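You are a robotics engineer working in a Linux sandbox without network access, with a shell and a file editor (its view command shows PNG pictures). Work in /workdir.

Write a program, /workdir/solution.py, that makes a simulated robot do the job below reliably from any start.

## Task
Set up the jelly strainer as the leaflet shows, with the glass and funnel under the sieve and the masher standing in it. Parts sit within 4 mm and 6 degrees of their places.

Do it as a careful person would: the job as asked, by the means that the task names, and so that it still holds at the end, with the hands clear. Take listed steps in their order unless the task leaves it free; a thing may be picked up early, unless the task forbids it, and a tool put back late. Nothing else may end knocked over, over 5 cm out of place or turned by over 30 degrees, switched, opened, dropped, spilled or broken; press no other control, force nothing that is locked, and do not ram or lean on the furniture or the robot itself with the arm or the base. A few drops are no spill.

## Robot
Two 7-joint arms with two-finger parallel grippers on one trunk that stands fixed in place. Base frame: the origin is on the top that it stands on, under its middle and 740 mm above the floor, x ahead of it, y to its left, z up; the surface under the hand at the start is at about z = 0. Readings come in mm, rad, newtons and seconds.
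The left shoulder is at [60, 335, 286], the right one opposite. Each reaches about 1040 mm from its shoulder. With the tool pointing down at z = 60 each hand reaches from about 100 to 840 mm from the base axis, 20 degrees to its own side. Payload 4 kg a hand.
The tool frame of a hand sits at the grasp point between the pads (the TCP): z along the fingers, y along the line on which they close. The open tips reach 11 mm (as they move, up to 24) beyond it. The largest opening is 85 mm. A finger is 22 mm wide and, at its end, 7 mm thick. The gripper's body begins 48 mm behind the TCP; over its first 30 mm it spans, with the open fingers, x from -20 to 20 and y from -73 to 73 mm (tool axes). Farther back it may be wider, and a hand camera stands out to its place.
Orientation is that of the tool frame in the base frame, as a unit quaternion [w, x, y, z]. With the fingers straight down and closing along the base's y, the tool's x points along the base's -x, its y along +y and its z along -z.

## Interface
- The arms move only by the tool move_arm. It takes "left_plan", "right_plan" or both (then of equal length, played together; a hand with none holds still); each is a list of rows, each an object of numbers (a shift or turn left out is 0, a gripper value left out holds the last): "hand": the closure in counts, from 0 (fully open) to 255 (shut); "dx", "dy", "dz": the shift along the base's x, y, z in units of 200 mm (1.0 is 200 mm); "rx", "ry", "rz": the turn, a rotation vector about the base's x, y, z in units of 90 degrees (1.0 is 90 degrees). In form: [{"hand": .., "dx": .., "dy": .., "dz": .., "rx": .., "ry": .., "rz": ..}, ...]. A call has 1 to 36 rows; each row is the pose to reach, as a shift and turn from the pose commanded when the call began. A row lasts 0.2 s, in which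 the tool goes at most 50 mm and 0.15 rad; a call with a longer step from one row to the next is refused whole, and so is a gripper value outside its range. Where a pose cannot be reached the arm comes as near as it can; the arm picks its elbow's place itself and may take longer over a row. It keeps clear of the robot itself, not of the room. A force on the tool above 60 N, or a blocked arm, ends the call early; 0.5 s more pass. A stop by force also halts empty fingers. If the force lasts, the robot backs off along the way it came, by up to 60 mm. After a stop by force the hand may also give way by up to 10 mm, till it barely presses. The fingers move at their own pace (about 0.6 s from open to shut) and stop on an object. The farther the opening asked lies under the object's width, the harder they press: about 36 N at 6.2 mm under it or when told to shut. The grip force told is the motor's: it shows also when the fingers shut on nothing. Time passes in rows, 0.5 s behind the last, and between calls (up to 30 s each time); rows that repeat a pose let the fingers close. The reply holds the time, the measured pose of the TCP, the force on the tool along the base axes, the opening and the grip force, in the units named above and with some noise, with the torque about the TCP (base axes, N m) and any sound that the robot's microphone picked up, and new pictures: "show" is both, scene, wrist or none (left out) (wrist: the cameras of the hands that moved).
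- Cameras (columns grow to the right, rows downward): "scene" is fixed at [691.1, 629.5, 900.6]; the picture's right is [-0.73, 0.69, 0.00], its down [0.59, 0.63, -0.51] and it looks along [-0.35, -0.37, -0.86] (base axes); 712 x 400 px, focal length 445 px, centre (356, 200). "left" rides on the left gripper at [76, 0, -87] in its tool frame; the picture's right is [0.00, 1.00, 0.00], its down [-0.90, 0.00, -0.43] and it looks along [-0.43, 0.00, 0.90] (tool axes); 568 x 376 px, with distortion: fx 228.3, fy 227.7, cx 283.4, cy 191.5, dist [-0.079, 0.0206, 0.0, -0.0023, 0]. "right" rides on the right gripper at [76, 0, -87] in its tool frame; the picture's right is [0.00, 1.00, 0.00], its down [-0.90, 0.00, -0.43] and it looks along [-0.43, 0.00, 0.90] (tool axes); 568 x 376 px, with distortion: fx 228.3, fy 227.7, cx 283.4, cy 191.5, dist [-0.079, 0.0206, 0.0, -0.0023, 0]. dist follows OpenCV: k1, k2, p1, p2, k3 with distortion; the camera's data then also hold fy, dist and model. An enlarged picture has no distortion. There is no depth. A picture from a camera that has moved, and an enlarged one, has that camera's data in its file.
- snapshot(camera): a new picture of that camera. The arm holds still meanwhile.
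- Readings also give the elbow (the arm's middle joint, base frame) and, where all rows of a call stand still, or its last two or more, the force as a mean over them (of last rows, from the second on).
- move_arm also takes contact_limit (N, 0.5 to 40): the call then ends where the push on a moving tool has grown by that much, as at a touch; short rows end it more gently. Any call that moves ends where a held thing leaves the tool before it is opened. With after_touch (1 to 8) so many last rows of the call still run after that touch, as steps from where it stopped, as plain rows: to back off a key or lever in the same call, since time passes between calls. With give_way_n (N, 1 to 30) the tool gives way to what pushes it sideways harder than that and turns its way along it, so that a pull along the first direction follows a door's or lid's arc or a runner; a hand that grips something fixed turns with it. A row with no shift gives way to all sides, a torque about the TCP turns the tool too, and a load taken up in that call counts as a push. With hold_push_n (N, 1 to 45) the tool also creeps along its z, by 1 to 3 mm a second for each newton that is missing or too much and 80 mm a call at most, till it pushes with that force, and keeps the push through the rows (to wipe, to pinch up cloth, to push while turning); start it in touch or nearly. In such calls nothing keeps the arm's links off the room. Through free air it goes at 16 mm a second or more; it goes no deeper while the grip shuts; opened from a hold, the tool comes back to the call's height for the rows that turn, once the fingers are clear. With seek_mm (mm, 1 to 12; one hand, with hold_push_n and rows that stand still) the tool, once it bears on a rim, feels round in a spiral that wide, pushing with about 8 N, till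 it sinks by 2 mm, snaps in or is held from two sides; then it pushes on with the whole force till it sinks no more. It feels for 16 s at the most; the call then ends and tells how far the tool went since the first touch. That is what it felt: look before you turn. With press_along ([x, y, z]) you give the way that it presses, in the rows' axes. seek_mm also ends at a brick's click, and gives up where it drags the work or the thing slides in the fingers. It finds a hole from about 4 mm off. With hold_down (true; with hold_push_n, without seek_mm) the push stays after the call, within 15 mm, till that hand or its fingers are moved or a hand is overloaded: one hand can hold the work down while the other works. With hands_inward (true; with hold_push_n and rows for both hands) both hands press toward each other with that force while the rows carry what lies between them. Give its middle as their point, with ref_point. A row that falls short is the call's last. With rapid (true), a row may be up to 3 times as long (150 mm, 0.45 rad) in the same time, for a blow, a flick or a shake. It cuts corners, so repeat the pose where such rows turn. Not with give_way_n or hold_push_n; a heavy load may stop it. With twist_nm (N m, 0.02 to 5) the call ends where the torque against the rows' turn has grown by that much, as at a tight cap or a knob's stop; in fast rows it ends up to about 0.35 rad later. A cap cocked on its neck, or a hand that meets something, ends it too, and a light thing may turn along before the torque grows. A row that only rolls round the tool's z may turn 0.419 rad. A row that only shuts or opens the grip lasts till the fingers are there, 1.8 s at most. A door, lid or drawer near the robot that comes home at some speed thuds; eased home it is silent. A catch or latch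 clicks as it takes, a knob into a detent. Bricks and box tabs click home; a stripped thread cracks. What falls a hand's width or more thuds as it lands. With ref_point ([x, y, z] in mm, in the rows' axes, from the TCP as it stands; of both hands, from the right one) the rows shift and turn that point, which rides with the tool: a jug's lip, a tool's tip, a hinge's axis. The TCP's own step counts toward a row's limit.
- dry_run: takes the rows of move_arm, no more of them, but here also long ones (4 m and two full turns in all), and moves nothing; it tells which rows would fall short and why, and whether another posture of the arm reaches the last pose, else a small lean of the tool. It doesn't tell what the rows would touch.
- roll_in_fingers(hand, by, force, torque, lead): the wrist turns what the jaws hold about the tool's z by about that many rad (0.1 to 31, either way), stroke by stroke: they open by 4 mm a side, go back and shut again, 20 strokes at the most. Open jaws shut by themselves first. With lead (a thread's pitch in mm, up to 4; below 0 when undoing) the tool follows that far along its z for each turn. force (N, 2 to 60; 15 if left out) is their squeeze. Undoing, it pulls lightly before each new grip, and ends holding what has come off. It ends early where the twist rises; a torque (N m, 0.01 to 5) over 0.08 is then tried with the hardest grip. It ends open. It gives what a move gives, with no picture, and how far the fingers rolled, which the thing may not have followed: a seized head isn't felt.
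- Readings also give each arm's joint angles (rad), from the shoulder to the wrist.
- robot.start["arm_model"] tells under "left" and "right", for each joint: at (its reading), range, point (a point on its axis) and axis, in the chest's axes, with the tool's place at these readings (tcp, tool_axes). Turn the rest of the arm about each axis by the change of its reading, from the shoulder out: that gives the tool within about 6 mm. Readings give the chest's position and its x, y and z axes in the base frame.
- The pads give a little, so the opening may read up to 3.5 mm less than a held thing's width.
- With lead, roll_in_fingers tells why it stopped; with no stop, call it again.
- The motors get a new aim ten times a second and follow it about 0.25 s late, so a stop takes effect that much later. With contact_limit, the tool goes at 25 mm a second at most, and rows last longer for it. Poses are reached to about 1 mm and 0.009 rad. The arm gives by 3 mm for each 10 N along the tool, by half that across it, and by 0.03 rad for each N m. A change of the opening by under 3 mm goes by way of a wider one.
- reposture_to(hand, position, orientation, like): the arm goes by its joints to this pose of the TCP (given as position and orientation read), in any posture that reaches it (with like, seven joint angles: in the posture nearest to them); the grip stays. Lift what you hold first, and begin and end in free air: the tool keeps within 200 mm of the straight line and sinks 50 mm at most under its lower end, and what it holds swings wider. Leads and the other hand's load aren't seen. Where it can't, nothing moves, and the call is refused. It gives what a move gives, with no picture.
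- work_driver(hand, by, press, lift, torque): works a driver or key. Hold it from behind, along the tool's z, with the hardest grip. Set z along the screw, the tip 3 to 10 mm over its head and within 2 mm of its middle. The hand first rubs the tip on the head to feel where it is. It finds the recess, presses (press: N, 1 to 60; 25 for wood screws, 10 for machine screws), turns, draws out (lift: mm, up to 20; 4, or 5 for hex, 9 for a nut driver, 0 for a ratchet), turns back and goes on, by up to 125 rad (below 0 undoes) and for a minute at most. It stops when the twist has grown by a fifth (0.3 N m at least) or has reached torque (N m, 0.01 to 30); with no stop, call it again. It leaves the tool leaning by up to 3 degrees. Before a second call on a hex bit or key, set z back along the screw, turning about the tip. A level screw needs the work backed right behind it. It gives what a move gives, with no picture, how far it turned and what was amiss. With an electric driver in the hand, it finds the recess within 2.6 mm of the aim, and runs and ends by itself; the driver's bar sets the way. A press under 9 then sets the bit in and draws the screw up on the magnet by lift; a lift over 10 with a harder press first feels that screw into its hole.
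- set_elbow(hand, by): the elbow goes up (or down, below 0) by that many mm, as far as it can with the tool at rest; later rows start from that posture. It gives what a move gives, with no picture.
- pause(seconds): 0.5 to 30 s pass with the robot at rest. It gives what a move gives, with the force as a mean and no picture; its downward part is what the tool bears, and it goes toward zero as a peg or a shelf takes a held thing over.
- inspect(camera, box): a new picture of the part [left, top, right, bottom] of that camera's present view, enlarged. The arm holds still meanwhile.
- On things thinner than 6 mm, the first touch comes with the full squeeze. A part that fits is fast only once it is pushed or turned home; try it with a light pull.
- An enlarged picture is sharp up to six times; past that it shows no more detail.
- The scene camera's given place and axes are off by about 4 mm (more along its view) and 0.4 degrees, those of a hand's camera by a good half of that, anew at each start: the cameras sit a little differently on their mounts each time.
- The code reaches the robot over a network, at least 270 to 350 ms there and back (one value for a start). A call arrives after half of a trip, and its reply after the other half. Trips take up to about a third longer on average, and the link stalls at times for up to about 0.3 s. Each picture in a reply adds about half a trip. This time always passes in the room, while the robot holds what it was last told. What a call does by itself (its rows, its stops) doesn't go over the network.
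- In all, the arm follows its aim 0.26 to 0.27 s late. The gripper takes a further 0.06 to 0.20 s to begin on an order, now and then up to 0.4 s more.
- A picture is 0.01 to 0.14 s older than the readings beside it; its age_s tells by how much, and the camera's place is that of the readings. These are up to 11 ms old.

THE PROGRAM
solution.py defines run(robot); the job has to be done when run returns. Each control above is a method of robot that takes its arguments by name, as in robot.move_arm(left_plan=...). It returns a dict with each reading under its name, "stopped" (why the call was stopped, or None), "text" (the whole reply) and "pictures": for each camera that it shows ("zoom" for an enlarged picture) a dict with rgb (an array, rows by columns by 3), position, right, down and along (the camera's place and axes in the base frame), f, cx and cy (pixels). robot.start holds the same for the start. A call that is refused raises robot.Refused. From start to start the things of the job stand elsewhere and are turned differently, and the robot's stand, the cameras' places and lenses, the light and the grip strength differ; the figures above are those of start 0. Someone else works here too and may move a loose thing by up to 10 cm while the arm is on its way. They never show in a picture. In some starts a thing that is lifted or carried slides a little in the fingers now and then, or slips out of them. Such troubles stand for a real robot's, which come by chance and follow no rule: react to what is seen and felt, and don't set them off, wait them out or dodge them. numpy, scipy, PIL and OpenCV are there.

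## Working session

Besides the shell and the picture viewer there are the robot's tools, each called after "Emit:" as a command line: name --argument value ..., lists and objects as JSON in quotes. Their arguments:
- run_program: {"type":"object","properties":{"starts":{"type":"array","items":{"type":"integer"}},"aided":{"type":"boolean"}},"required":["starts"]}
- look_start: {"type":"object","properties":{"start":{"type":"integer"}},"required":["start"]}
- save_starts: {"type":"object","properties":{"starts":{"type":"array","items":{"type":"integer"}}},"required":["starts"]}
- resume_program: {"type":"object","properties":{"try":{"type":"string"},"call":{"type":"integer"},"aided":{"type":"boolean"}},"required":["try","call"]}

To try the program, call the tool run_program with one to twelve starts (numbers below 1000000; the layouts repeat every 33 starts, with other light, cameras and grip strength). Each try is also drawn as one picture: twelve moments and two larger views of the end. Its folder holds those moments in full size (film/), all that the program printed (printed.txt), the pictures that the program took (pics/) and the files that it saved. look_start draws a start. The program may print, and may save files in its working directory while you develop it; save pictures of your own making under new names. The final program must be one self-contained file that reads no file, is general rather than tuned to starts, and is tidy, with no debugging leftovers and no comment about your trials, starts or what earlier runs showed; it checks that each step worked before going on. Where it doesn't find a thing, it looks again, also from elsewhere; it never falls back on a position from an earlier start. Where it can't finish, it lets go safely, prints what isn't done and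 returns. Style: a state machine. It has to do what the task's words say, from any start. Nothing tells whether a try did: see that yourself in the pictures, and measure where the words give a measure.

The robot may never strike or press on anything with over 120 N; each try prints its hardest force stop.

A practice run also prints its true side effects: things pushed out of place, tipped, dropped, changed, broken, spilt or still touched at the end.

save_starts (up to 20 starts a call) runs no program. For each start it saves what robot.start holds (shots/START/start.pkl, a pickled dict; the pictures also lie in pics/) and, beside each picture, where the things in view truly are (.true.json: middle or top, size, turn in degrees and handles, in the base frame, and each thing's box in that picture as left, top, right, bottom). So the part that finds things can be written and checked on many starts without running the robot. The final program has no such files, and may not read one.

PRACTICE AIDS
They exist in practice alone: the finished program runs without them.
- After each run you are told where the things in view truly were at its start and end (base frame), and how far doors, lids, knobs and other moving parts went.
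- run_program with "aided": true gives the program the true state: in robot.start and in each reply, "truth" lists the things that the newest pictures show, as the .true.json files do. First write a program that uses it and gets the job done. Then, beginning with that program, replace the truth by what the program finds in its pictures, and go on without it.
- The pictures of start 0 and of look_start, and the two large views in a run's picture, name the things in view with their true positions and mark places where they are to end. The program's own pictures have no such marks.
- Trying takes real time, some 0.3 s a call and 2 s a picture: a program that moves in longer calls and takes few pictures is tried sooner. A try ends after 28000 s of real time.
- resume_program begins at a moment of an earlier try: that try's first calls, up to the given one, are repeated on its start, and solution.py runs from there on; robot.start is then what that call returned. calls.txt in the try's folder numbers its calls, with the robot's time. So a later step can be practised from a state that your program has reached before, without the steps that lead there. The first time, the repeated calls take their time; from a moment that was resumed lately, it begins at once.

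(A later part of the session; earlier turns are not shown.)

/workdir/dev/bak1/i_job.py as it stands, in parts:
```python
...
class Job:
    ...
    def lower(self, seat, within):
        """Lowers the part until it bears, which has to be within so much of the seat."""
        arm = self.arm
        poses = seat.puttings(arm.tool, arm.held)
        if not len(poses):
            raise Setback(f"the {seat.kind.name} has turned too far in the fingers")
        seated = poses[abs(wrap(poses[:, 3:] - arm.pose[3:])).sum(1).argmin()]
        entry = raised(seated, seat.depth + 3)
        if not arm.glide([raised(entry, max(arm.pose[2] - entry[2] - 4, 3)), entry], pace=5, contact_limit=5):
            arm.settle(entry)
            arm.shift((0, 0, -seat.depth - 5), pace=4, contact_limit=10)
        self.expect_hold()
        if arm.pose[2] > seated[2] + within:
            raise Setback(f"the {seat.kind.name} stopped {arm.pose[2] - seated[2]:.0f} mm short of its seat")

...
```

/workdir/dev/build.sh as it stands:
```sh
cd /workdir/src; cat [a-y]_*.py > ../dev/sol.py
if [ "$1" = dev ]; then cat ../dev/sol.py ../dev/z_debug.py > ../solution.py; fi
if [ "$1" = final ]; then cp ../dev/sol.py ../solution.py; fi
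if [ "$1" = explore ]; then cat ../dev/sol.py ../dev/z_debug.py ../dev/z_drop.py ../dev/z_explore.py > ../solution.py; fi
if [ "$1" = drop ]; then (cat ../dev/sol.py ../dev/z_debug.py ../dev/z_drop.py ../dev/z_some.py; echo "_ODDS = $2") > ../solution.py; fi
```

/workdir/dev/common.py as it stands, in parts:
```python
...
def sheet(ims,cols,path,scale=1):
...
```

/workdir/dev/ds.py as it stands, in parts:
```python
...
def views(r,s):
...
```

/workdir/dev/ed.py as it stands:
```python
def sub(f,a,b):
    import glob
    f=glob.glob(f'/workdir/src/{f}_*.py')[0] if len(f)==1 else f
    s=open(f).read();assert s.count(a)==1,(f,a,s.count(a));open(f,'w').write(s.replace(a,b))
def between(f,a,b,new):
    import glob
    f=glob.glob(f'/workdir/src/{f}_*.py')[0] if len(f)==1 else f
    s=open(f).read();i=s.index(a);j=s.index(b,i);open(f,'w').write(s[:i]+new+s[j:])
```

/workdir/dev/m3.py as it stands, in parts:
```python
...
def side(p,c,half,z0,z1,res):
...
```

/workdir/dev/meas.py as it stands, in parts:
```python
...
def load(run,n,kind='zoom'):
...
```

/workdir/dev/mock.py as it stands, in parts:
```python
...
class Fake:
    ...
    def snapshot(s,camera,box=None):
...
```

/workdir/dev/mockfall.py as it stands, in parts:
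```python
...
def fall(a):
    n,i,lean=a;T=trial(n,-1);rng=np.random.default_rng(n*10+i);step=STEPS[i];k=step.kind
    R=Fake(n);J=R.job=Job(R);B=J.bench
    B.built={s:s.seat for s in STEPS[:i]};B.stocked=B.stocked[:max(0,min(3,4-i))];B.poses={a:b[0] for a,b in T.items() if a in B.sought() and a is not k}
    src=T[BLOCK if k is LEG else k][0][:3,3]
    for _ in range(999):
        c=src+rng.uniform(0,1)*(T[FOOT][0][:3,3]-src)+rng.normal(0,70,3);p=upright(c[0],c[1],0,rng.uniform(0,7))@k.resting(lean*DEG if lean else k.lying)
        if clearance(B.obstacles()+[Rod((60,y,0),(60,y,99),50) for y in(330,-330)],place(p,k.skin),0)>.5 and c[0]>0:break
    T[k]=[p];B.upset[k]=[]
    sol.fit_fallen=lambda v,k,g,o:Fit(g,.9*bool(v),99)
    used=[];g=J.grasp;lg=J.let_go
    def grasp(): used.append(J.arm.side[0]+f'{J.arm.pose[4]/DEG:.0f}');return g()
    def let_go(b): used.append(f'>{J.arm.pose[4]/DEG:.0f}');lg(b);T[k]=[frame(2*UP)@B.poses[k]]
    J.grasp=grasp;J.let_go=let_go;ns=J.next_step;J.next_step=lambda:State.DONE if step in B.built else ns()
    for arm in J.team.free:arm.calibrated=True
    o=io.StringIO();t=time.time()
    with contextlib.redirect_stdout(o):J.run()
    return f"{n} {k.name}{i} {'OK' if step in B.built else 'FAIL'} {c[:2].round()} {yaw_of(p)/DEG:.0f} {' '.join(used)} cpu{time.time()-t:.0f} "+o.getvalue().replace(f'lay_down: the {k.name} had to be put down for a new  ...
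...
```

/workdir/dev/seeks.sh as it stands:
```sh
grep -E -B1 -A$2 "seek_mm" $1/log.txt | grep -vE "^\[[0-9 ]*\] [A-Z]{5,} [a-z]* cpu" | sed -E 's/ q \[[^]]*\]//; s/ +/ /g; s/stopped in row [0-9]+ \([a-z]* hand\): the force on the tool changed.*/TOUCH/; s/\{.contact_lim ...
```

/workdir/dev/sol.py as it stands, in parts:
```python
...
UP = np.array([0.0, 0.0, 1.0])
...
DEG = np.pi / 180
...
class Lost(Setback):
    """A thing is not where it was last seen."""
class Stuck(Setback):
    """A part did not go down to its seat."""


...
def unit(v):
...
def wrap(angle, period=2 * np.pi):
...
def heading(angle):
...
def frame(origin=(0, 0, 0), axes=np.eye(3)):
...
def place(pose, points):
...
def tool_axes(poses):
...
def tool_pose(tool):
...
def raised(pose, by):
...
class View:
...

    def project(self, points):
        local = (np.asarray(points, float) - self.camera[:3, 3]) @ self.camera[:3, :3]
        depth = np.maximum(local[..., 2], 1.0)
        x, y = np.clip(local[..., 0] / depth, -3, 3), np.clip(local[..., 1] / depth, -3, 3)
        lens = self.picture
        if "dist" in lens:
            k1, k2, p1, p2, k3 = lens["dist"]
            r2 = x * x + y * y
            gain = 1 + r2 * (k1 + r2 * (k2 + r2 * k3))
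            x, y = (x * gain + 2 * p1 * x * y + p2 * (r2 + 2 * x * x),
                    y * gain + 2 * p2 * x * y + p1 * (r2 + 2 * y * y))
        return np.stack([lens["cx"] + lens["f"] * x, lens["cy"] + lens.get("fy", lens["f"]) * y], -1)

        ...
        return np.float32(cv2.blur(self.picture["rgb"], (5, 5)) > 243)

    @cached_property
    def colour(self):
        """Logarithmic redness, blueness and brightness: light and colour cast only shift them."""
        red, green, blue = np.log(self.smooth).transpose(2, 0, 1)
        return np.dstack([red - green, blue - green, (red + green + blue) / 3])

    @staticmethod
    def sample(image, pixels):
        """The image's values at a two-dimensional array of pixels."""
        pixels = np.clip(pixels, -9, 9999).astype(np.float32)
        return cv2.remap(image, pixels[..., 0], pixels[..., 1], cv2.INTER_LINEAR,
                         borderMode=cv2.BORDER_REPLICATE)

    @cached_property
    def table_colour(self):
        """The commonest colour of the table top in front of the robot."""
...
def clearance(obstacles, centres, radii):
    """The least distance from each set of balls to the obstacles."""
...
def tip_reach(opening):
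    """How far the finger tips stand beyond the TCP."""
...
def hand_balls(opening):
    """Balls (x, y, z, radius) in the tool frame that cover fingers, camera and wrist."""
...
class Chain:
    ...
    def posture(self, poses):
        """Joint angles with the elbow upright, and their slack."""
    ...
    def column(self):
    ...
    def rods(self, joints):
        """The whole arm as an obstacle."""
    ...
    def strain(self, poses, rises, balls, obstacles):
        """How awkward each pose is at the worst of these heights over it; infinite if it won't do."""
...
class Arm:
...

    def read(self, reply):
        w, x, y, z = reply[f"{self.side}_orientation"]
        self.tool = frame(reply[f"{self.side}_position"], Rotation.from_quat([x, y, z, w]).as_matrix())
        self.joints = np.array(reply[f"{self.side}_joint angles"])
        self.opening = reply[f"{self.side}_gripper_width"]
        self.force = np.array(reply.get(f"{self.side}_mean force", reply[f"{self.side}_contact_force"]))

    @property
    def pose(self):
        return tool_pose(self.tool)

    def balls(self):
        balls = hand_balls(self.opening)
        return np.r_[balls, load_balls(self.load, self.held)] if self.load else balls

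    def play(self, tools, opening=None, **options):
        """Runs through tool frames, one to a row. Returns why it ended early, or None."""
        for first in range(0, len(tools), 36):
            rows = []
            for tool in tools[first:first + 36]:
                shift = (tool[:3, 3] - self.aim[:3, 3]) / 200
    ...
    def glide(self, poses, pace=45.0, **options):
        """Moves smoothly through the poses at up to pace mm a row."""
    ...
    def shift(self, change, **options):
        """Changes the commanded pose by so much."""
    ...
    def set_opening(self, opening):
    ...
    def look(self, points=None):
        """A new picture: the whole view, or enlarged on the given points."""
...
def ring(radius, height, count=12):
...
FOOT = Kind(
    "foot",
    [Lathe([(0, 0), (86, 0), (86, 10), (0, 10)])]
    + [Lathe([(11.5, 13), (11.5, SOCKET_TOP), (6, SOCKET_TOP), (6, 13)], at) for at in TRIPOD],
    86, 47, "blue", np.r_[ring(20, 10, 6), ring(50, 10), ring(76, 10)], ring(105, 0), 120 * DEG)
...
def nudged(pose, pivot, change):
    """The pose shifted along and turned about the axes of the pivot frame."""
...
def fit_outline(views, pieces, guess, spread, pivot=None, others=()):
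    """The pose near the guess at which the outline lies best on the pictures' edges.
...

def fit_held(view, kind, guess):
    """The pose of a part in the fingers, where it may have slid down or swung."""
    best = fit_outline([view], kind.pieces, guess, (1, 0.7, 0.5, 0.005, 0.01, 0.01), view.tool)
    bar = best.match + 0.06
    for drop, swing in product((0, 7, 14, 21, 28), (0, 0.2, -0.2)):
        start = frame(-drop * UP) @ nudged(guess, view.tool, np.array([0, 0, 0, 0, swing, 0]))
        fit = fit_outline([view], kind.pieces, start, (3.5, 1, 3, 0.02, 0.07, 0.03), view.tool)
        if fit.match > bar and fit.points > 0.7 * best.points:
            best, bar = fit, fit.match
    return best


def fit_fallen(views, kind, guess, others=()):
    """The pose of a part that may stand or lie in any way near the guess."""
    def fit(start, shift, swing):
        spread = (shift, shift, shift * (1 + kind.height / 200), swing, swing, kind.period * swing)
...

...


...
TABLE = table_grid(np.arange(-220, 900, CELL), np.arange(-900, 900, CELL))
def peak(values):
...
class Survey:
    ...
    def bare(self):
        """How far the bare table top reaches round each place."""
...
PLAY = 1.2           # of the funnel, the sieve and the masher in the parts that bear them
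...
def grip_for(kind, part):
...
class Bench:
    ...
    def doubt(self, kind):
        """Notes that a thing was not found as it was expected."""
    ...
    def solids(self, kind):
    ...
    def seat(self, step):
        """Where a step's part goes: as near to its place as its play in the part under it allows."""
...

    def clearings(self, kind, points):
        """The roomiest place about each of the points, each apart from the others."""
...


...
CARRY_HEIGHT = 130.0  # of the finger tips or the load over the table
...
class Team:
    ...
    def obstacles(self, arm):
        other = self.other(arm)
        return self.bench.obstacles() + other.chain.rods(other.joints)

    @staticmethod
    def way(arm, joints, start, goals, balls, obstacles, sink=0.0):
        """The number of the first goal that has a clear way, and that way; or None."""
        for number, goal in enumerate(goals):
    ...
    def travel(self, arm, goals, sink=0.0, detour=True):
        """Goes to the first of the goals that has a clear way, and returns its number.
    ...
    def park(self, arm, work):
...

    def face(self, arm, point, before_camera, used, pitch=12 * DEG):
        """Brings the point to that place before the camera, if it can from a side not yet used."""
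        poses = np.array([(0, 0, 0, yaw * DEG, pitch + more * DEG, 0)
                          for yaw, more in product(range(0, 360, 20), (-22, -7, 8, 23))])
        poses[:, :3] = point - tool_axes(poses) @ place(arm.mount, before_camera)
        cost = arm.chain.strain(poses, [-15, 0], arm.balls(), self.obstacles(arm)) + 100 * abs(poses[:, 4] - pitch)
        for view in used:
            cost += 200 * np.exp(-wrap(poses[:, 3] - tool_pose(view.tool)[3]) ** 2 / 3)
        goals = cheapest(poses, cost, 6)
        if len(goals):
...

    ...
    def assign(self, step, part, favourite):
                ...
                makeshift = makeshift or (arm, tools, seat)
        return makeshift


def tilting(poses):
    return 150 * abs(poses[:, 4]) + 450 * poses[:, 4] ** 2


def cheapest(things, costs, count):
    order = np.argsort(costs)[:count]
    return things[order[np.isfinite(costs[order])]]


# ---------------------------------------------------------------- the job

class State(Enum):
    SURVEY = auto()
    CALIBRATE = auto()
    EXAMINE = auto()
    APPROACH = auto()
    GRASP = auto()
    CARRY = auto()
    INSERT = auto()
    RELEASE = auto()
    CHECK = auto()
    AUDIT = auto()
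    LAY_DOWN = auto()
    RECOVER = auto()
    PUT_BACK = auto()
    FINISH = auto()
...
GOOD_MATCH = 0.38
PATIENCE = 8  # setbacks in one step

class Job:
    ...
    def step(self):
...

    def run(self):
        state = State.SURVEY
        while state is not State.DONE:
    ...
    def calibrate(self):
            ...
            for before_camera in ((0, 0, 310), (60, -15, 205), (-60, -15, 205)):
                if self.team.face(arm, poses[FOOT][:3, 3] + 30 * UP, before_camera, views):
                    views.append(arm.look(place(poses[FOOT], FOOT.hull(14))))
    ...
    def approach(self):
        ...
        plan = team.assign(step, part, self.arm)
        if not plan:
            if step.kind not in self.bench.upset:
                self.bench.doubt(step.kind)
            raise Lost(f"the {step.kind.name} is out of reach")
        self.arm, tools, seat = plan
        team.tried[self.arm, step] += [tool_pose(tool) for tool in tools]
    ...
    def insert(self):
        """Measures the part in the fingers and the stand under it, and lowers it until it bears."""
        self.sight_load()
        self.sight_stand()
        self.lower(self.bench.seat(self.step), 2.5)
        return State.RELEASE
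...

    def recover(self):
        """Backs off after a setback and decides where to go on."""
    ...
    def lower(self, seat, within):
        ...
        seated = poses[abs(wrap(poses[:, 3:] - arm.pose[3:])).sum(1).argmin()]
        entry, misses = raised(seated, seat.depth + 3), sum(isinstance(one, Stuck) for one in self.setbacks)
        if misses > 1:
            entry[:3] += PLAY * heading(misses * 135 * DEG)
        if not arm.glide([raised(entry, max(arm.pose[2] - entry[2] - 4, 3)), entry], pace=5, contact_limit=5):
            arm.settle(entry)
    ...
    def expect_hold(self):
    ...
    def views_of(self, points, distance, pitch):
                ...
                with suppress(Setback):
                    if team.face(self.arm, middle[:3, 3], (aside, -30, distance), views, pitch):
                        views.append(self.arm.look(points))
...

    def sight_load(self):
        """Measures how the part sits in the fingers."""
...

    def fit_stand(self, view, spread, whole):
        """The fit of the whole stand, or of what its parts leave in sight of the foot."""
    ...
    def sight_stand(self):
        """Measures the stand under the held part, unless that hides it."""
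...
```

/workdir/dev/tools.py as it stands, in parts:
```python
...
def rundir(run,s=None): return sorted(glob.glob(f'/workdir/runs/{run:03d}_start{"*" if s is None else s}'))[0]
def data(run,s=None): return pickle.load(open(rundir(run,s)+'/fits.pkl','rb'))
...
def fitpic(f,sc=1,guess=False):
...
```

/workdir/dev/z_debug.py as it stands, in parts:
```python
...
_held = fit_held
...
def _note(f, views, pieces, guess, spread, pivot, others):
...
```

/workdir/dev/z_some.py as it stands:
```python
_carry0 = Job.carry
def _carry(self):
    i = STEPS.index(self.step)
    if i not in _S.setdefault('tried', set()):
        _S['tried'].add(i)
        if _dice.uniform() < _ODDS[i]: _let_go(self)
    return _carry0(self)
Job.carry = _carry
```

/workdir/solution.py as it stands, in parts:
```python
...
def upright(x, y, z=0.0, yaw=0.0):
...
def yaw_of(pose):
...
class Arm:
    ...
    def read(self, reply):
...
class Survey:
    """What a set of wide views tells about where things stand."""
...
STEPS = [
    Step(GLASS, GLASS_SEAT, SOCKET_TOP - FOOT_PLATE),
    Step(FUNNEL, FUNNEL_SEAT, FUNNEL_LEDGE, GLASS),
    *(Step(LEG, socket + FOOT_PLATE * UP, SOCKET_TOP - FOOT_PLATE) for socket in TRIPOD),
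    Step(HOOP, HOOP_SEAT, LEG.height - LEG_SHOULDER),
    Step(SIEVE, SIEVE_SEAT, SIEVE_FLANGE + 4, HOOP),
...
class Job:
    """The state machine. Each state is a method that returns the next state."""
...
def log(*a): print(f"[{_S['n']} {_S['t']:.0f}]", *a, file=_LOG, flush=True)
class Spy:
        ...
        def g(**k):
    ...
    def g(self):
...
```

Emit:
run_program --starts '[1,4,6,9,13,17,20,24]' --aided true

```text
start 1: the program ran to its end; ended at 524 s after 245 calls; force stops 0; side effects: none; picture: runs/035_start1/film.png
truly, at the start (base frame, mm): strainer foot middle [363.0, 84.0, 24.0], turned 88.0 degrees; strainer leg middle [313.0, 320.0, 107.0], turned -91.0 degrees; strainer leg middle [312.0, 270.0, 107.0], turned -91.0 degrees; strainer leg middle [311.0, 220.0, 107.0], turned -91.0 degrees; jelly glass middle [428.0, 304.0, 39.0], turned 148.0 degrees; jam funnel middle [200.0, 315.0, 23.0], turned 19.0 degrees; sieve hoop middle [164.0, -120.0, 8.0], turned -3.0 degrees; cone sieve middle [383.0, -205.0, 42.0], turned -101.0 degrees; wooden masher middle [94.0, 79.0, 61.0], turned 52.0 degrees; stewing pan middle [580.0, 605.0, 46.0], turned 75.0 degrees; leaflet middle [635.0, 137.0, 133.0], turned -91.0 degrees; leg block middle [312.0, 270.0, 19.0], turned -91.0 degrees
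truly, at the end (base frame, mm): strainer foot middle [363.0, 84.0, 24.0], turned 88.0 degrees; strainer leg middle [261.0, 143.0, 6.0], turned -69.0 degrees; strainer leg middle [401.0, 144.0, 112.0], turned -106.0 degrees; strainer leg middle [396.0, 22.0, 112.0], turned -91.0 degrees; jelly glass middle [365.0, 85.0, 52.0], turned 148.0 degrees; jam funnel middle [366.0, 84.0, 100.0], turned 22.0 degrees; sieve hoop middle [164.0, -120.0, 8.0], turned -3.0 degrees; cone sieve middle [383.0, -205.0, 42.0], turned -101.0 degrees; wooden masher middle [94.0, 79.0, 61.0], turned 52.0 degrees; windfall quince middle [521.0, -411.0, 42.0], turned 10.0 degrees; leg block middle [312.0, 270.0, 19.0], turned -91.0 degrees
carry: the held thing left the tool
insert: the leg stopped 35 mm short of its seat
insert: the leg stopped 32 mm short of its seat
insert: the leg stopped 32 mm short of its seat
insert: the leg stopped 30 mm short of its seat
insert: the leg stopped 32 mm short of its seat
insert: the leg stopped 32 mm short of its seat
insert: the leg stopped 31 mm short of its seat
Not in place: leg, hoop, sieve, masher

start 4: the program ran to its end; ended at 1925 s after 759 calls; force stops 0; side effects: none; picture: runs/035_start4/film.png
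truly, at the start (base frame, mm): strainer foot middle [298.0, -90.0, 24.0], turned 6.0 degrees; strainer leg middle [413.0, 164.0, 107.0], turned -116.0 degrees; strainer leg middle [391.0, 119.0, 107.0], turned -116.0 degrees; strainer leg middle [369.0, 74.0, 107.0], turned -116.0 degrees; jelly glass middle [267.0, 59.0, 39.0], turned -81.0 degrees; jam funnel middle [185.0, 217.0, 23.0], turned 46.0 degrees; sieve hoop middle [100.0, -192.0, 8.0], turned -86.0 degrees; cone sieve middle [246.0, -389.0, 42.0], turned 64.0 degrees; wooden masher middle [401.0, -297.0, 61.0], turned 12.0 degrees; leaflet middle [584.0, -174.0, 133.0], turned -89.0 degrees; leg block middle [391.0, 119.0, 19.0], turned -116.0 degrees; windfall quince middle [603.0, -526.0, 42.0], turned -90.0 degrees; windfall quince middle [521.0, -611.0, 42.0], turned 10.0 degrees; stewing pan middle [580.0, 405.0, 46.0], turned 75.0 degrees; windfall quince middle [645.0, -628.0, 37.0], turned -40.0 degrees
truly, at the end (base frame, mm): strainer foot middle [298.0, -90.0, 24.0], turned 6.0 degrees; strainer leg middle [242.0, -132.0, 112.0], turned -116.0 degrees; strainer leg middle [291.0, -21.0, 112.0], turned -117.0 degrees; strainer leg middle [362.0, -119.0, 112.0], turned -116.0 degrees; jelly glass middle [298.0, -91.0, 52.0], turned 38.0 degrees; jam funnel middle [300.0, -91.0, 100.0], turned -139.0 degrees; sieve hoop middle [310.0, -95.0, 199.0], turned -114.0 degrees; cone sieve middle [297.0, -90.0, 180.0], turned -43.0 degrees; wooden masher middle [298.0, -90.0, 203.0], turned -169.0 degrees; leg block middle [391.0, 119.0, 19.0], turned -116.0 degrees
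carry: the held thing left the tool
lay_down: the glass had to be put down for a new grip
carry: the held thing left the tool
carry: the held thing left the tool
carry: the held thing left the tool
grasp: the sieve is not where it was
examine: the sieve is not where it was
carry: stopped in row 9 (right hand): the held thing left the tool; the commanded pose is now the measured one
grasp: the fingers touched something on their way round the sieve
grasp: the fingers touched something on their way round the sieve
lay_down: the sieve had to be put down for a new grip
approach: the masher is not where it was
carry: the held thing left the tool
lay_down: the masher had to be put down for a new grip
The strainer is set up.

start 6: the program ran to its end; ended at 671 s after 206 calls; force stops 0; side effects: none; picture: runs/035_start6/film.png
truly, at the start (base frame, mm): strainer foot middle [309.0, 323.0, 24.0], turned -10.0 degrees; strainer leg middle [645.0, 386.0, 107.0], turned -157.0 degrees; strainer leg middle [599.0, 367.0, 107.0], turned -157.0 degrees; strainer leg middle [553.0, 347.0, 107.0], turned -157.0 degrees; jelly glass middle [599.0, 134.0, 39.0], turned 7.0 degrees; jam funnel middle [503.0, 195.0, 23.0], turned 6.0 degrees; sieve hoop middle [111.0, 165.0, 8.0], turned -128.0 degrees; cone sieve middle [332.0, -12.0, 42.0], turned 34.0 degrees; wooden masher middle [428.0, 96.0, 61.0], turned -124.0 degrees; leaflet middle [702.0, -6.0, 133.0], turned -130.0 degrees; windfall quince middle [338.0, -303.0, 42.0], turned -135.0 degrees; leg block middle [599.0, 367.0, 19.0], turned -157.0 degrees; windfall quince middle [219.0, -305.0, 42.0], turned -35.0 degrees
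truly, at the end (base frame, mm): strainer foot middle [309.0, 323.0, 24.0], turned -10.0 degrees; strainer leg middle [553.0, 347.0, 107.0], turned -157.0 degrees; jelly glass middle [489.0, 350.0, 26.0], turned -165.0 degrees; jam funnel middle [570.0, 181.0, 29.0], turned 99.0 degrees; sieve hoop middle [111.0, 165.0, 8.0], turned -128.0 degrees; cone sieve middle [332.0, -12.0, 42.0], turned 34.0 degrees; wooden masher middle [428.0, 96.0, 61.0], turned -124.0 degrees; windfall quince middle [338.0, -303.0, 42.0], turned -135.0 degrees; windfall quince middle [219.0, -305.0, 42.0], turned -35.0 degrees; windfall quince middle [295.0, -405.0, 37.0], turned -85.0 degrees
carry: the held thing left the tool
approach: the glass is out of reach
approach: the glass is out of reach
approach: the glass is out of reach
approach: the glass is out of reach
approach: the glass is out of reach
approach: the glass is out of reach
approach: the glass is out of reach
Not in place: glass, funnel, leg, leg, leg, hoop, sieve, masher

start 9: the program ran to its end; ended at 668 s after 305 calls; force stops 0; side effects: none; picture: runs/035_start9/film.png
truly, at the start (base frame, mm): strainer foot middle [229.0, 105.0, 24.0], turned -85.0 degrees; strainer leg middle [330.0, 352.0, 107.0], turned -103.0 degrees; strainer leg middle [319.0, 303.0, 107.0], turned -103.0 degrees; strainer leg middle [307.0, 255.0, 107.0], turned -103.0 degrees; jelly glass middle [458.0, 85.0, 39.0], turned 163.0 degrees; jam funnel middle [160.0, 411.0, 23.0], turned 166.0 degrees; sieve hoop middle [148.0, -140.0, 8.0], turned 12.0 degrees; cone sieve middle [293.0, -317.0, 42.0], turned 127.0 degrees; wooden masher middle [287.0, -94.0, 61.0], turned 118.0 degrees; leg block middle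 [319.0, 304.0, 19.0], turned -103.0 degrees; leaflet middle [651.0, 117.0, 133.0], turned -96.0 degrees
truly, at the end (base frame, mm): strainer foot middle [229.0, 105.0, 24.0], turned -85.0 degrees; strainer leg middle [199.0, 42.0, 112.0], turned -104.0 degrees; strainer leg middle [188.0, 162.0, 112.0], turned -88.0 degrees; strainer leg middle [298.0, 112.0, 112.0], turned -149.0 degrees; jelly glass middle [229.0, 106.0, 52.0], turned 165.0 degrees; jam funnel middle [229.0, 106.0, 100.0], turned -147.0 degrees; sieve hoop middle [222.0, 116.0, 199.0], turned 35.0 degrees; cone sieve middle [229.0, 105.0, 180.0], turned 128.0 degrees; wooden masher middle [229.0, 106.0, 203.0], turned 118.0 degrees; leg block middle [319.0, 303.0, 19.0], turned -103.0 degrees; windfall quince middle [521.0, -411.0, 42.0], turned 10.0 degrees
carry: the held thing left the tool
carry: the held thing left the tool
The strainer is set up.

start 13: the program ran to its end; ended at 983 s after 421 calls; force stops 0; side effects: strainer funnel was dropped, not set down; strainer masher was dropped, not set down; strainer leg2 was dropped, not set down; picture: runs/035_start13/film.png
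truly, at the start (base frame, mm): strainer foot middle [357.0, -112.0, 24.0], turned -86.0 degrees; strainer leg middle [340.0, 110.0, 107.0], turned -90.0 degrees; strainer leg middle [340.0, 60.0, 107.0], turned -90.0 degrees; jelly glass middle [433.0, 56.0, 39.0], turned -160.0 degrees; jam funnel middle [220.0, 139.0, 23.0], turned 35.0 degrees; sieve hoop middle [94.0, -177.0, 8.0], turned 97.0 degrees; cone sieve middle [247.0, -353.0, 42.0], turned 116.0 degrees; wooden masher middle [426.0, -280.0, 61.0], turned 87.0 degrees; leaflet middle [623.0, -138.0, 133.0], turned -100.0 degrees; leg block middle [340.0, 110.0, 19.0], turned -90.0 degrees; windfall quince middle [603.0, -526.0, 42.0], turned -90.0 degrees; windfall quince middle [521.0, -611.0, 42.0], turned 10.0 degrees; stewing pan middle [580.0, 405.0, 46.0], turned 75.0 degrees; windfall quince middle [645.0, -628.0, 37.0], turned -40.0 degrees
truly, at the end (base frame, mm): strainer foot middle [357.0, -112.0, 24.0], turned -86.0 degrees; strainer leg middle [326.0, -175.0, 112.0], turned -90.0 degrees; strainer leg middle [318.0, -54.0, 112.0], turned -90.0 degrees; strainer leg middle [427.0, -108.0, 112.0], turned -85.0 degrees; jelly glass middle [357.0, -113.0, 52.0], turned -160.0 degrees; jam funnel middle [357.0, -113.0, 100.0], turned 59.0 degrees; sieve hoop middle [352.0, -124.0, 199.0], turned 154.0 degrees; cone sieve middle [358.0, -112.0, 180.0], turned 116.0 degrees; wooden masher middle [357.0, -112.0, 203.0], turned 8.0 degrees; leg block middle [340.0, 110.0, 19.0], turned -90.0 degrees
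carry: the held thing left the tool
carry: the held thing left the tool
carry: the held thing left the tool
approach: the masher is out of reach
lay_down: the masher had to be put down for a new grip
The strainer is set up.

start 17: the program ran to its end; ended at 744 s after 331 calls; force stops 0; side effects: none; picture: runs/035_start17/film.png
truly, at the start (base frame, mm): strainer foot middle [395.0, 272.0, 24.0], turned -136.0 degrees; strainer leg middle [638.0, 428.0, 107.0], turned -125.0 degrees; strainer leg middle [609.0, 387.0, 107.0], turned -125.0 degrees; strainer leg middle [580.0, 346.0, 107.0], turned -125.0 degrees; jelly glass middle [524.0, 199.0, 39.0], turned -159.0 degrees; jam funnel middle [405.0, 489.0, 23.0], turned 99.0 degrees; sieve hoop middle [139.0, 131.0, 8.0], turned -110.0 degrees; cone sieve middle [254.0, -20.0, 42.0], turned 59.0 degrees; wooden masher middle [402.0, 30.0, 61.0], turned 154.0 degrees; leaflet middle [620.0, -24.0, 133.0], turned -148.0 degrees; leg block middle [609.0, 387.0, 19.0], turned -125.0 degrees; windfall quince middle [338.0, -303.0, 42.0], turned -135.0 degrees
truly, at the end (base frame, mm): strainer foot middle [395.0, 272.0, 24.0], turned -136.0 degrees; strainer leg middle [327.0, 254.0, 112.0], turned -125.0 degrees; strainer leg middle [414.0, 339.0, 112.0], turned -125.0 degrees; strainer leg middle [444.0, 222.0, 112.0], turned -125.0 degrees; jelly glass middle [395.0, 271.0, 52.0], turned 59.0 degrees; jam funnel middle [395.0, 271.0, 100.0], turned 99.0 degrees; sieve hoop middle [404.0, 262.0, 199.0], turned -136.0 degrees; cone sieve middle [396.0, 270.0, 180.0], turned 58.0 degrees; wooden masher middle [397.0, 271.0, 203.0], turned 154.0 degrees; windfall quince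 middle [338.0, -303.0, 42.0], turned -135.0 degrees; windfall quince middle [219.0, -305.0, 42.0], turned -35.0 degrees; windfall quince middle [295.0, -405.0, 37.0], turned -85.0 degrees
carry: the held thing left the tool
lay_down: the glass had to be put down for a new grip
carry: the held thing left the tool
The strainer is set up.

start 20: the program ran to its end; ended at 654 s after 231 calls; force stops 0; side effects: none; picture: runs/035_start20/film.png
truly, at the start (base frame, mm): strainer foot middle [216.0, 300.0, 24.0], turned -87.0 degrees; strainer leg middle [381.0, 594.0, 107.0], turned -121.0 degrees; strainer leg middle [355.0, 551.0, 107.0], turned -121.0 degrees; strainer leg middle [330.0, 508.0, 107.0], turned -121.0 degrees; jelly glass middle [409.0, 361.0, 39.0], turned 158.0 degrees; jam funnel middle [138.0, 509.0, 23.0], turned -163.0 degrees; sieve hoop middle [159.0, 69.0, 8.0], turned -163.0 degrees; cone sieve middle [384.0, 5.0, 42.0], turned -179.0 degrees; wooden masher middle [416.0, 194.0, 61.0], turned -90.0 degrees; leaflet middle [613.0, 235.0, 133.0], turned -88.0 degrees; leg block middle [356.0, 551.0, 19.0], turned -121.0 degrees; windfall quince middle [603.0, -126.0, 42.0], turned -90.0 degrees; windfall quince middle [521.0, -211.0, 42.0], turned 10.0 degrees; stewing pan middle [580.0, 805.0, 46.0], turned 75.0 degrees; windfall quince middle [645.0, -228.0, 37.0], turned -40.0 degrees
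truly, at the end (base frame, mm): strainer foot middle [216.0, 300.0, 24.0], turned -87.0 degrees; strainer leg middle [381.0, 594.0, 107.0], turned -121.0 degrees; strainer leg middle [355.0, 551.0, 107.0], turned -121.0 degrees; strainer leg middle [330.0, 508.0, 107.0], turned -121.0 degrees; jelly glass middle [215.0, 300.0, 52.0], turned -157.0 degrees; jam funnel middle [108.0, 445.0, 29.0], turned -125.0 degrees; sieve hoop middle [159.0, 69.0, 8.0], turned -163.0 degrees; cone sieve middle [384.0, 5.0, 42.0], turned -179.0 degrees; wooden masher middle [416.0, 194.0, 61.0], turned -90.0 degrees; windfall quince middle [521.0, -211.0, 42.0], turned 10.0 degrees
carry: stopped in row 9 (left hand): the held thing left the tool; the commanded pose is now the measured one
approach: the funnel is out of reach
approach: the funnel is out of reach
approach: the funnel is out of reach
approach: the funnel is out of reach
approach: the funnel is out of reach
approach: the funnel is out of reach
approach: the funnel is out of reach
Not in place: funnel, leg, leg, leg, hoop, sieve, masher

start 24: the program ran to its end; ended at 1012 s after 428 calls; force stops 0; side effects: strainer masher was dropped, not set down; strainer jar was dropped, not set down; strainer leg0 was dropped, not set down; picture: runs/035_start24/film.png
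truly, at the start (base frame, mm): strainer foot middle [376.0, 2.0, 24.0], turned -85.0 degrees; strainer leg middle [263.0, 245.0, 107.0], turned -80.0 degrees; strainer leg middle [271.0, 196.0, 107.0], turned -80.0 degrees; strainer leg middle [280.0, 146.0, 107.0], turned -80.0 degrees; jelly glass middle [149.0, 70.0, 39.0], turned 119.0 degrees; jam funnel middle [34.0, 200.0, 23.0], turned 11.0 degrees; sieve hoop middle [133.0, -135.0, 8.0], turned 7.0 degrees; cone sieve middle [303.0, -324.0, 42.0], turned -45.0 degrees; wooden masher middle [367.0, -146.0, 61.0], turned -149.0 degrees; leaflet middle [623.0, -102.0, 133.0], turned -94.0 degrees; leg block middle [271.0, 196.0, 19.0], turned -80.0 degrees; windfall quince middle [603.0, -426.0, 42.0], turned -90.0 degrees; windfall quince middle [521.0, -511.0, 42.0], turned 10.0 degrees; stewing pan middle [580.0, 505.0, 46.0], turned 75.0 degrees
truly, at the end (base frame, mm): strainer foot middle [376.0, 2.0, 24.0], turned -85.0 degrees; strainer leg middle [346.0, -62.0, 112.0], turned -160.0 degrees; strainer leg middle [335.0, 59.0, 112.0], turned -80.0 degrees; strainer leg middle [445.0, 8.0, 112.0], turned -81.0 degrees; jelly glass middle [376.0, 2.0, 52.0], turned 121.0 degrees; jam funnel middle [376.0, 2.0, 100.0], turned -34.0 degrees; sieve hoop middle [369.0, 13.0, 199.0], turned 35.0 degrees; cone sieve middle [377.0, 1.0, 180.0], turned -43.0 degrees; wooden masher middle [378.0, 2.0, 203.0], turned -52.0 degrees; leg block middle [271.0, 196.0, 19.0], turned -80.0 degrees
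approach: the glass is not where it was
carry: the held thing left the tool
carry: the held thing left the tool
carry: the held thing left the tool
carry: the held thing left the tool
lay_down: the masher had to be put down for a new grip
The strainer is set up.
```

```bash
cd /workdir && awk '/DROP/{p=1} p' runs/035_start1/log.txt | grep -E "fit [0-9]+ leg|: 10\}" | sed -E 's/ q \[[^]]*\]//; s/ +/ /g; s/stopped in row ([0-9]+).*/TOUCH/; s/\{.contact_limit.: ([0-9]+)\}/cl\1/; s/,//g; s/^\[[0-9 ]*\]//' | cut -c1-130 | head -13; cd dev; python - <<'EOF'
from tools import *
F=data(35,1)['fits'];L=[f for f in F if f['name']=='leg'][-8:]
for f in L[:3]:print([(t['centre'],t['tilt'],t['size']) for t in f['truth'] if t['name'][-3:]=='leg' and t['centre'][2]>130],tool_pose(f['view'][2])[:3],tool_pose(f['view'][2])[3:]/DEG,f['pose'][:3,2])
sheet([fitpic(f,1,True) for f in L[:2]],2,'/workdir/v/a.png',.9)
EOF
```

```text
 fit 44 leg m0.85 n90 [394.55 21.97 13.09] d [-0.05 0.18 0.09] [ 0. -0.09 0. ] lean 0.1 E[-1.6 -0. -0.4] 0
 fit 45 leg m0.78 n36 [399.81 142.88 13. ] d [ 0.07 -0.05 0. ] [-0.07 0.01 -0. ] lean 0.1 E[-1.2 -1. -0.5] 0
 fit 46 leg m0.88 n178 [166.88 109.92 4.92] d [-0.46 0.28 -1.76] [ 0.1 -0.51 -0.11] lean 89.8 E[-0.4 -0.2 -0.7] 90
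 fit 47 leg m0.85 n63 [168.25 109.96 4.92] d [1.36 0.04 0. ] [0. 0. 0.1] lean 89.8 E[ 0.9 -0. -0.7] 90
 fit 48 leg m0.88 n55 [167.85 109.74 4.92] d [-0.4 -0.22 0. ] [ 0. -0. -0.05] lean 89.8 E[ 0.6 -0.3 -0.7] 90
 fit 49 leg m0.62 n37 [286.7 82.16 76.95] d [-5.25 -5.79 1.45] [-5.31 5.93 -0.07] lean 8.0 E[5.2 4. 1.5] 1
 move l 11 cl10 [272.7 71.5 112.3] F [0.2 0.8 -0.9] w 11.6 21.4 TOUCH
 fit 51 leg m0.78 n35 [293.81 94.95 73.59] d [ 5.69 7.85 -2.19] [ 8.05 -5.89 -0.22] lean 9.4 E[-0.6 -1. -2.2] 7
 move l 11 cl10 [279.0 69.3 116.3] F [0.5 -0.4 0.4] w 11.6 21.6 TOUCH
 fit 53 leg m0.75 n36 [291.56 85.56 75.28] d [-0.62 0.07 -0.33] [ 0.14 0.34 -0.16] lean 0.5 E[-1.6 -2.1 -2.2] 4
 move l 11 cl10 [279.3 68.7 116.3] F [-0.4 -0.4 -1.1] w 11.6 21.5 TOUCH
 fit 55 leg m0.72 n35 [291.72 83.01 77.46] d [ 0.1 -0.27 -0.03] [-0.08 -0.02 0.02] lean 0.2 E[-2. -2.8 -3. ] 5
 move l 11 cl10 [275.8 74.3 115.2] F [-0.1 0.2 0.1] w 11.6 21.6 TOUCH
[([292.0, 87.0, 173.0], 1, [12.0, 12.0, 197.0])] [273.32  73.42 143.56] [ 35.58 -56.07   0.67] [0.11 0.09 0.99]
[([285.0, 83.0, 173.0], 7, [12.0, 12.0, 197.0])] [272.31  68.01 140.28] [ 49.6  -63.53   1.9 ] [-0.1  -0.13  0.99]
[([294.0, 88.0, 176.0], 4, [12.0, 12.0, 197.0])] [277.68  68.24 146.7 ] [ 50.95 -53.82   0.66] [0.01 0.   1.  ]
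```

View /workdir/v/a.png

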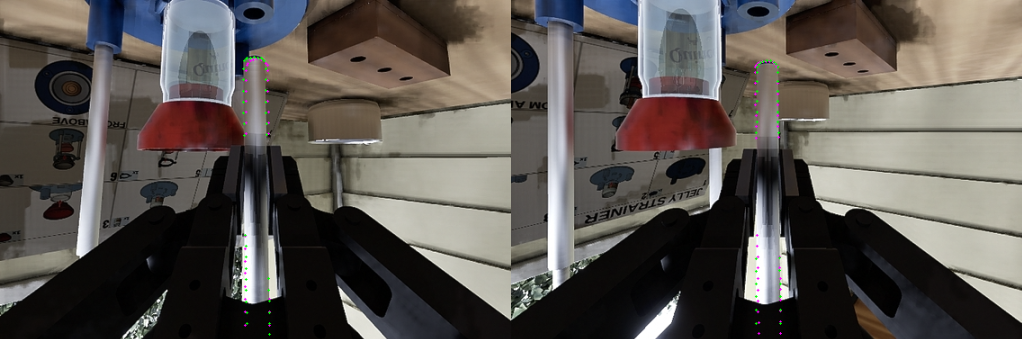

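```bash
cd /workdir/dev && python - <<'EOF'
from ed import *
# --- side view
sub('h','''    def face(self, arm, point, before_camera, used, pitch=12 * DEG):
        """Brings the point to that place before the camera, if it can from a side not yet used."""''','''    def face(self, arm, point, before_camera, shunned, pitch=12 * DEG):
        """Brings the point to that place before the camera, if it can, with a yaw far from the shunned ones."""''')
sub('h','''        for view in used:
            cost += 200 * np.exp(-wrap(poses[:, 3] - tool_pose(view.tool)[3]) ** 2 / 3)
''','''        for yaw in shunned:
            cost += 200 * np.exp(-wrap(poses[:, 3] - yaw) ** 2 / 3 * len(shunned))
''')
sub('b','''    def project(self, points):''','''    @property
    def yaw(self):
        return tool_pose(self.tool)[3]

    def project(self, points):''')
sub('i','before_camera, views):','before_camera, [view.yaw for view in views]):')
sub('i','(aside, -30, distance), views, pitch):','(aside, -30, distance), [one.yaw for one in views], pitch):')
between('e','def fit_held(','def fit_fallen(','''def fit_held(views, kind, guess):
    """The pose of a part in the fingers of the first view's hand, where it may have slid down or swung."""
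    tool = views[0].tool
    best = fit_outline(views, kind.pieces, guess, (1, 0.7, 0.5, 0.005, 0.01, 0.01), tool)
    bar = best.match + 0.06
    for drop, swing in product((0, 7, 14, 21, 28), (0, 0.2, -0.2)):
        start = frame(-drop * UP) @ nudged(guess, tool, np.array([0, 0, 0, 0, swing, 0]))
        fit = fit_outline(views, kind.pieces, start, (3.5, 1, 3, 0.02, 0.07, 0.03), tool)
        if fit.match > bar and fit.points > 0.7 * best.points:
            best, bar = fit, fit.match
    return best


''')
between('i','    def sight_load(self):','    def fit_stand(','''    def sight_load(self, side_views=()):
        """Measures how the part sits in the fingers."""
        arm = self.arm
        self.expect_hold()
        guess = arm.tool @ arm.held
        hull = place(guess, arm.load.hull(10))
        fit = fit_held([arm.look(np.r_[hull, hull - 20 * UP]), *side_views], arm.load, guess)
        if fit.match < GOOD_MATCH:
            raise Stuck(f"the {arm.load.name} cannot be made out in the fingers")
        arm.held = np.linalg.inv(arm.tool) @ fit.pose

    def side_views(self):
        """The other hand's view of the held part along the pads' axis, lined up on the stand; if it gets one."""
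        arm, helper, foot = self.arm, self.team.other(self.arm), self.bench.poses[FOOT]
        points = np.r_[place(arm.tool @ arm.held, arm.load.hull(15)), place(foot, FOOT.hull(5))]
        with suppress(Setback):
            if helper in self.team.ready and self.team.face(helper, points.mean(0), (0, -30, 330),
                                                            arm.pose[3] + np.array([0, np.pi]), -18 * DEG):
                view = helper.look(points)
                stand = self.fit_stand(view, 3, whole=True)
                view.camera = frame((foot - stand.pose)[:3, 3]) @ view.camera
                return [view] * bool(stand.match > GOOD_MATCH)
        return []

''')
sub('i','''        self.sight_load()
        self.sight_stand()
''','''        self.sight_load(self.side_views() if self.misses % 3 else [])
        self.sight_stand()
''')
sub('i','''    def run(self):
        state''','''    @property
    def misses(self):
        return sum(isinstance(setback, Stuck) for setback in self.setbacks)

    def run(self):
        state''')
sub('i','''        entry, misses = raised(seated, seat.depth + 3), sum(isinstance(one, Stuck) for one in self.setbacks)
        if misses > 1:
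            entry[:3] += PLAY * heading(misses * 135 * DEG)
''','''        entry = raised(seated, seat.depth + 3)
        if self.misses > 1:
            entry[:3] += PLAY * heading(self.misses * 135 * DEG)
''')
sub('a','"""A part did not go down to its seat."""','"""A part in the fingers could not be brought down to its seat."""')
# --- shove
sub('g','''    def clearings(self, kind, points):''','''    def ways_out(self, kind, obstacles):
        """The free ways to push a part: where the finger tips begin, their stroke, and the room at its end."""
        part = self.poses[kind]
        middle, axis = place(part, kind.middle), place(part, np.linspace(0 * UP, kind.height * UP, 7))
        for way, length in product(ring(1, 0, 24), (60, 110)):
            room = clearance(obstacles, axis + np.linspace(0, length, 9)[:, None, None] * way, 0)
            on_table = self.bare[peak(-np.linalg.norm(TABLE - middle - length * way, axis=-1))] > 10
            if on_table and room.min() > min(room[0], kind.radius) - 3:
                behind = 24 + ((middle - place(part, kind.skin)) @ way).max()
                start = np.r_[(middle - behind * way)[:2], min(middle[2], 10)]
                yield start, (behind - kind.radius / 2 + length) * way, min(room[-1] - kind.radius, 70)

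    def clearings(self, kind, points):''')
sub('h','''        other = self.other(arm)
        rests = self.rests(other, [part, seat.pose])
        parked = other.chain.posture(rests)[0][0] if len(rests) else other.joints
        obstacles = self.bench.obstacles(but=step.kind) + other.chain.rods(parked)
        grip = grip_for(step.kind, part)
''','''        obstacles, grip = self.surroundings(arm, step.kind, [part, seat.pose]), grip_for(step.kind, part)
''')
sub('h','''    @staticmethod
    def way(''','''    def surroundings(self, arm, kind, work):
        """The obstacles other than this kind of part, once the other arm is parked away from the work."""
        other = self.other(arm)
        rests = self.rests(other, work)
        parked = other.chain.posture(rests)[0][0] if len(rests) else other.joints
        return self.bench.obstacles(but=kind) + other.chain.rods(parked)

    @staticmethod
    def way(''')
sub('h','''        return makeshift

''','''        return makeshift

    def shove(self, kind):
        """The arm, the first pose and the stroke of shut fingers that best push a part free; or None."""
        balls, best, least = hand_balls(0), None, np.inf
        hands = attitudes(np.array([0, 20, -20, 36, -36, 50, -50]) * DEG)
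        hands[:, :3] = -tip_reach(0) * tool_axes(hands)[:, :, 2] + 9 * abs(np.sin(hands[:, 4, None])) * UP
        for arm in self.ready:
            obstacles = self.surroundings(arm, kind, [self.bench.poses[kind]])
            for start, stroke, room in self.bench.ways_out(kind, obstacles + arm.chain.column()):
                poses = hands + np.r_[start, 0, 0, 0]
                costs = arm.chain.strain(poses, [0, 40, CARRY_HEIGHT], balls, obstacles + self.bench.solids(kind))
                poses, costs = poses[costs < np.inf], costs[costs < np.inf]
                costs += tilting(poses) - 12 * room + np.max(
                    [arm.chain.strain(poses + share * np.r_[stroke, 0, 0, 0], [0, CARRY_HEIGHT], balls, obstacles)
                     for share in (0.3, 0.65, 1)], axis=0)
                if costs.min(initial=np.inf) < least:
                    best, least = (arm, poses[costs.argmin()], stroke), costs.min()
        return best


def attitudes(pitches):
    """Tool poses at the origin with these pitches, turned every way."""
    return np.array([(0, 0, 0, yaw * DEG, pitch, 0) for yaw, pitch in product(range(0, 360, 20), pitches)])

''')
sub('h','''        poses = np.array([(0, 0, 0, yaw * DEG, pitch + more * DEG, 0)
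                          for yaw, more in product(range(0, 360, 20), (-22, -7, 8, 23))])
''','''        poses = attitudes(pitch + np.array([-22, -7, 8, 23]) * DEG)
''')
sub('i','''        if not plan:
            if step.kind not in self.bench.upset:
                self.bench.doubt(step.kind)
            raise Lost(f"the {step.kind.name} is out of reach")
''','''        if not plan and step.kind in self.bench.upset:
            return State.SHOVE
        if not plan:
            self.bench.doubt(step.kind)
            raise Lost(f"the {step.kind.name} seems to be out of reach")
''')
sub('i','''    def recover(self):''','''    def shove(self):
        """Pushes a part that no grip can reach to where it has more room."""
        kind, team = self.step.kind, self.team
        plan = team.shove(kind)
        if not plan:
            raise Lost(f"the {kind.name} is out of reach")
        self.arm, start, stroke = plan
        team.park(team.other(self.arm), [self.bench.poses[kind]])
        self.arm.set_opening(1)
        team.travel(self.arm, [raised(start, CARRY_HEIGHT)], CARRY_HEIGHT)
        if not self.arm.glide([start], pace=5, contact_limit=4):
            self.arm.shift(stroke, pace=5, contact_limit=6)
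            self.arm.shift(-8 * unit(stroke), pace=5)
        self.arm.shift(CARRY_HEIGHT * UP, pace=20)
        self.audited = False
        raise Lost(f"the {kind.name} had to be pushed to where it can be gripped")

    def recover(self):''')
sub('i','''    LAY_DOWN = auto()
''','''    LAY_DOWN = auto()
    SHOVE = auto()
''')
sub('i','PATIENCE = 8  #','PATIENCE = 12  #')
sub('z_debug.py','''def fit_held(view, kind, guess):
    _S['quiet'] = 1; f = _held(view, kind, guess); _S['quiet'] = 0
    return _note(f, [view], kind.pieces, guess, (1, 0.7, 0.5, 0.005, 0.01, 0.01), view.tool, ())''','''def fit_held(views, kind, guess):
    _S['quiet'] = 1; f = _held(views, kind, guess); _S['quiet'] = 0
    return _note(f, views, kind.pieces, guess, (1, 0.7, 0.5, 0.005, 0.01, 0.01), views[0].tool, ())''')
sub('mockfall.py','''    for arm in J.team.free:arm.calibrated=True''','''    sh=J.team.shove
    def shove(kind):
        t=time.time();r=sh(kind)
        if r: used.append(f'S{r[0].side[0]}{r[1][4]/DEG:.0f}{r[2][:2].round()}t{time.time()-t:.0f}');T[k]=[frame(r[2]-unit(r[2])*15)@T[k][0]]
        return r
    J.team.shove=shove;sol.PATIENCE=6
    for arm in J.team.free:arm.calibrated=True''')
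sub('mockfall.py','n,i,lean=a;','n,i,lean,*at=a;')
sub('mockfall.py','    T[k]=[p];B.upset','''    if at: p=[f for f in data(*at)['fits'] if f['name']==k.name][-1]['pose']
    T[k]=[p];B.upset''')
EOF
sh build.sh; awk 'length>120' sol.py; export OMP_NUM_THREADS=1; timeout 560 python mockfall.py "[(6,0,0,35,6),(20,1,0,35,20)]" 2>&1 | tail -8; grep -E "SETBACK|calib" ../runs/035_start{6,20}/log.txt | cut -c9-140 | awk '!s[$1 $4]++ || /calib/' | head -8;  grep -E "calib|DROP|SURVEY" ../runs/035_start1/log.txt | cut -c1-140
```

```text
6 glass0 OK [431. 260.] 102 Sl-20[-83. 143.]t1 l47 >-45 cpu17 shove: the glass had to be pushed to where it can be gripped; 
20 funnel1 OK [159. 414.] -174 Sl-36[90. 52.]t2 l28 >28 r-28 >34 cpu14 shove: the funnel had to be pushed to where it can be gripped; 
035_start6/log.txt:[22 55]   calib [-2.75 -0.98 -3.39] [-0.09 -0.07  0.32] [308.26 321.93   0.  ] miss 0.21
035_start6/log.txt:[33 87]   calib [-1.48 -2.35  0.67] [0.03 0.24 0.03] [308.02 323.31   0.  ] miss 0.13
035_start6/log.txt:[46 120] SETBACK the held thing left the tool
035_start6/log.txt:[69 182] SETBACK the glass is out of reach
035_start6/log.txt:[91 258] SETBACK the glass is out of reach
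035_start6/log.txt:[113 337] SETBACK the glass is out of reach
035_start6/log.txt:[135 411] SETBACK the glass is out of reach
035_start6/log.txt:[157 492] SETBACK the glass is out of reach
[0 0] SURVEY glass cpu 1
[23 58]   calib [ 1.17  0.49 -1.  ] [-0.07 -0.2  -0.07] [363.02  83.88   0.  ] miss 0.1
[36 92]   calib [-0.16  1.4  -1.02] [-0.04 -0.04 -0.08] [363.82  84.75   0.  ] miss 0.11
[135 302] DROP leg 8 10 [293.6   87.22 257.48]
[140 312] SURVEY leg cpu 27
```

```bash
cd /workdir/dev && python - <<'EOF'
from ed import *
between('i','    def side_views(self):','    def fit_stand(','''    def side_views(self):
        """The other hand's view of the held part along the pads' axis, lined up on the stand; if it gets one."""
        arm, team, foot = self.arm, self.team, self.bench.poses[FOOT]
        helper, views = team.other(arm), []
        points = np.r_[place(arm.tool @ arm.held, arm.load.hull(15)), place(foot, FOOT.hull(5))]
        with suppress(Setback):
            shunned = arm.pose[3] + np.array([0, np.pi])
            if helper in team.ready and team.face(helper, points.mean(0), (0, -30, 330), shunned, -18 * DEG):
                view = helper.look(points)
                stand = self.fit_stand(view, 3, whole=True)
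                view.camera = frame((foot - stand.pose)[:3, 3]) @ view.camera
                views += [view] if stand.match > GOOD_MATCH else []
        team.park(helper, [arm.tool, foot])
        return views

''')
EOF
cat > mkresume.py <<'EOF'
# usage: mkresume.py RUN START NBUILT [extra file]: solution.py that takes up the job with the next part fallen
from tools import *
import sys,re,os
run,s,nb=map(int,sys.argv[1:4]);L=open(rundir(run,s)+'/log.txt').read()
cal=[[list(map(float,g.split())) for g in m] for m in re.findall(r'calib \[(.*?)\] \[(.*?)\]',L)]
foot=[f for f in data(run,s)['fits'] if f['name']=='foot'][-1]['pose'];wall=re.findall(r'stock .* (\S+) \S+\n',L)[0]
os.system('sh build.sh dev')
open('../solution.py','a').write(f'''
_init = Job.__init__
def _resumed(self, robot):
    robot.start['pictures'] = {{h: robot.snapshot(camera=h)['pictures'][h] for h in ('left', 'right')}}
    Survey.wall = lambda s, o: float('{wall}') if o > 0 else np.inf
    _init(self, robot); B = self.bench
    B.built = {{s: s.seat for s in STEPS[:{nb}]}}; B.stocked = B.stocked[:{max(0,min(3,4-nb))}]
    B.upset[STEPS[{nb}].kind] = []; B.poses[FOOT] = upright({foot[0,3]}, {foot[1,3]}, 0, {yaw_of(foot)})
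    for arm, (t, r) in zip(self.team.free, {cal}):
        arm.calibrated = True; arm.mount = arm.mount @ frame(t, Rotation.from_rotvec(np.array(r) * DEG).as_matrix())
Job.__init__ = _resumed
_next = Job.next_step
Job.next_step = lambda self: State.DONE if len(self.bench.built) > {int(sys.argv[4]) if sys.argv[4:] else nb} else _next(self)
''')
EOF
sh build.sh; python mkresume.py 35 1 4; grep -E "SURVEY" ../runs/035_start{6,20}/log.txt | cut -c9-60 | awk -F/ 'c[$1]++<2'
```

```text
035_start6/log.txt:[0 0] SURVEY glass cpu 1
035_start6/log.txt:[49 126] SURVEY glass cpu 13
035_start20/log.txt:[0 0] SURVEY glass cpu 1
035_start20/log.txt:[76 166] SURVEY funnel cpu 16
```

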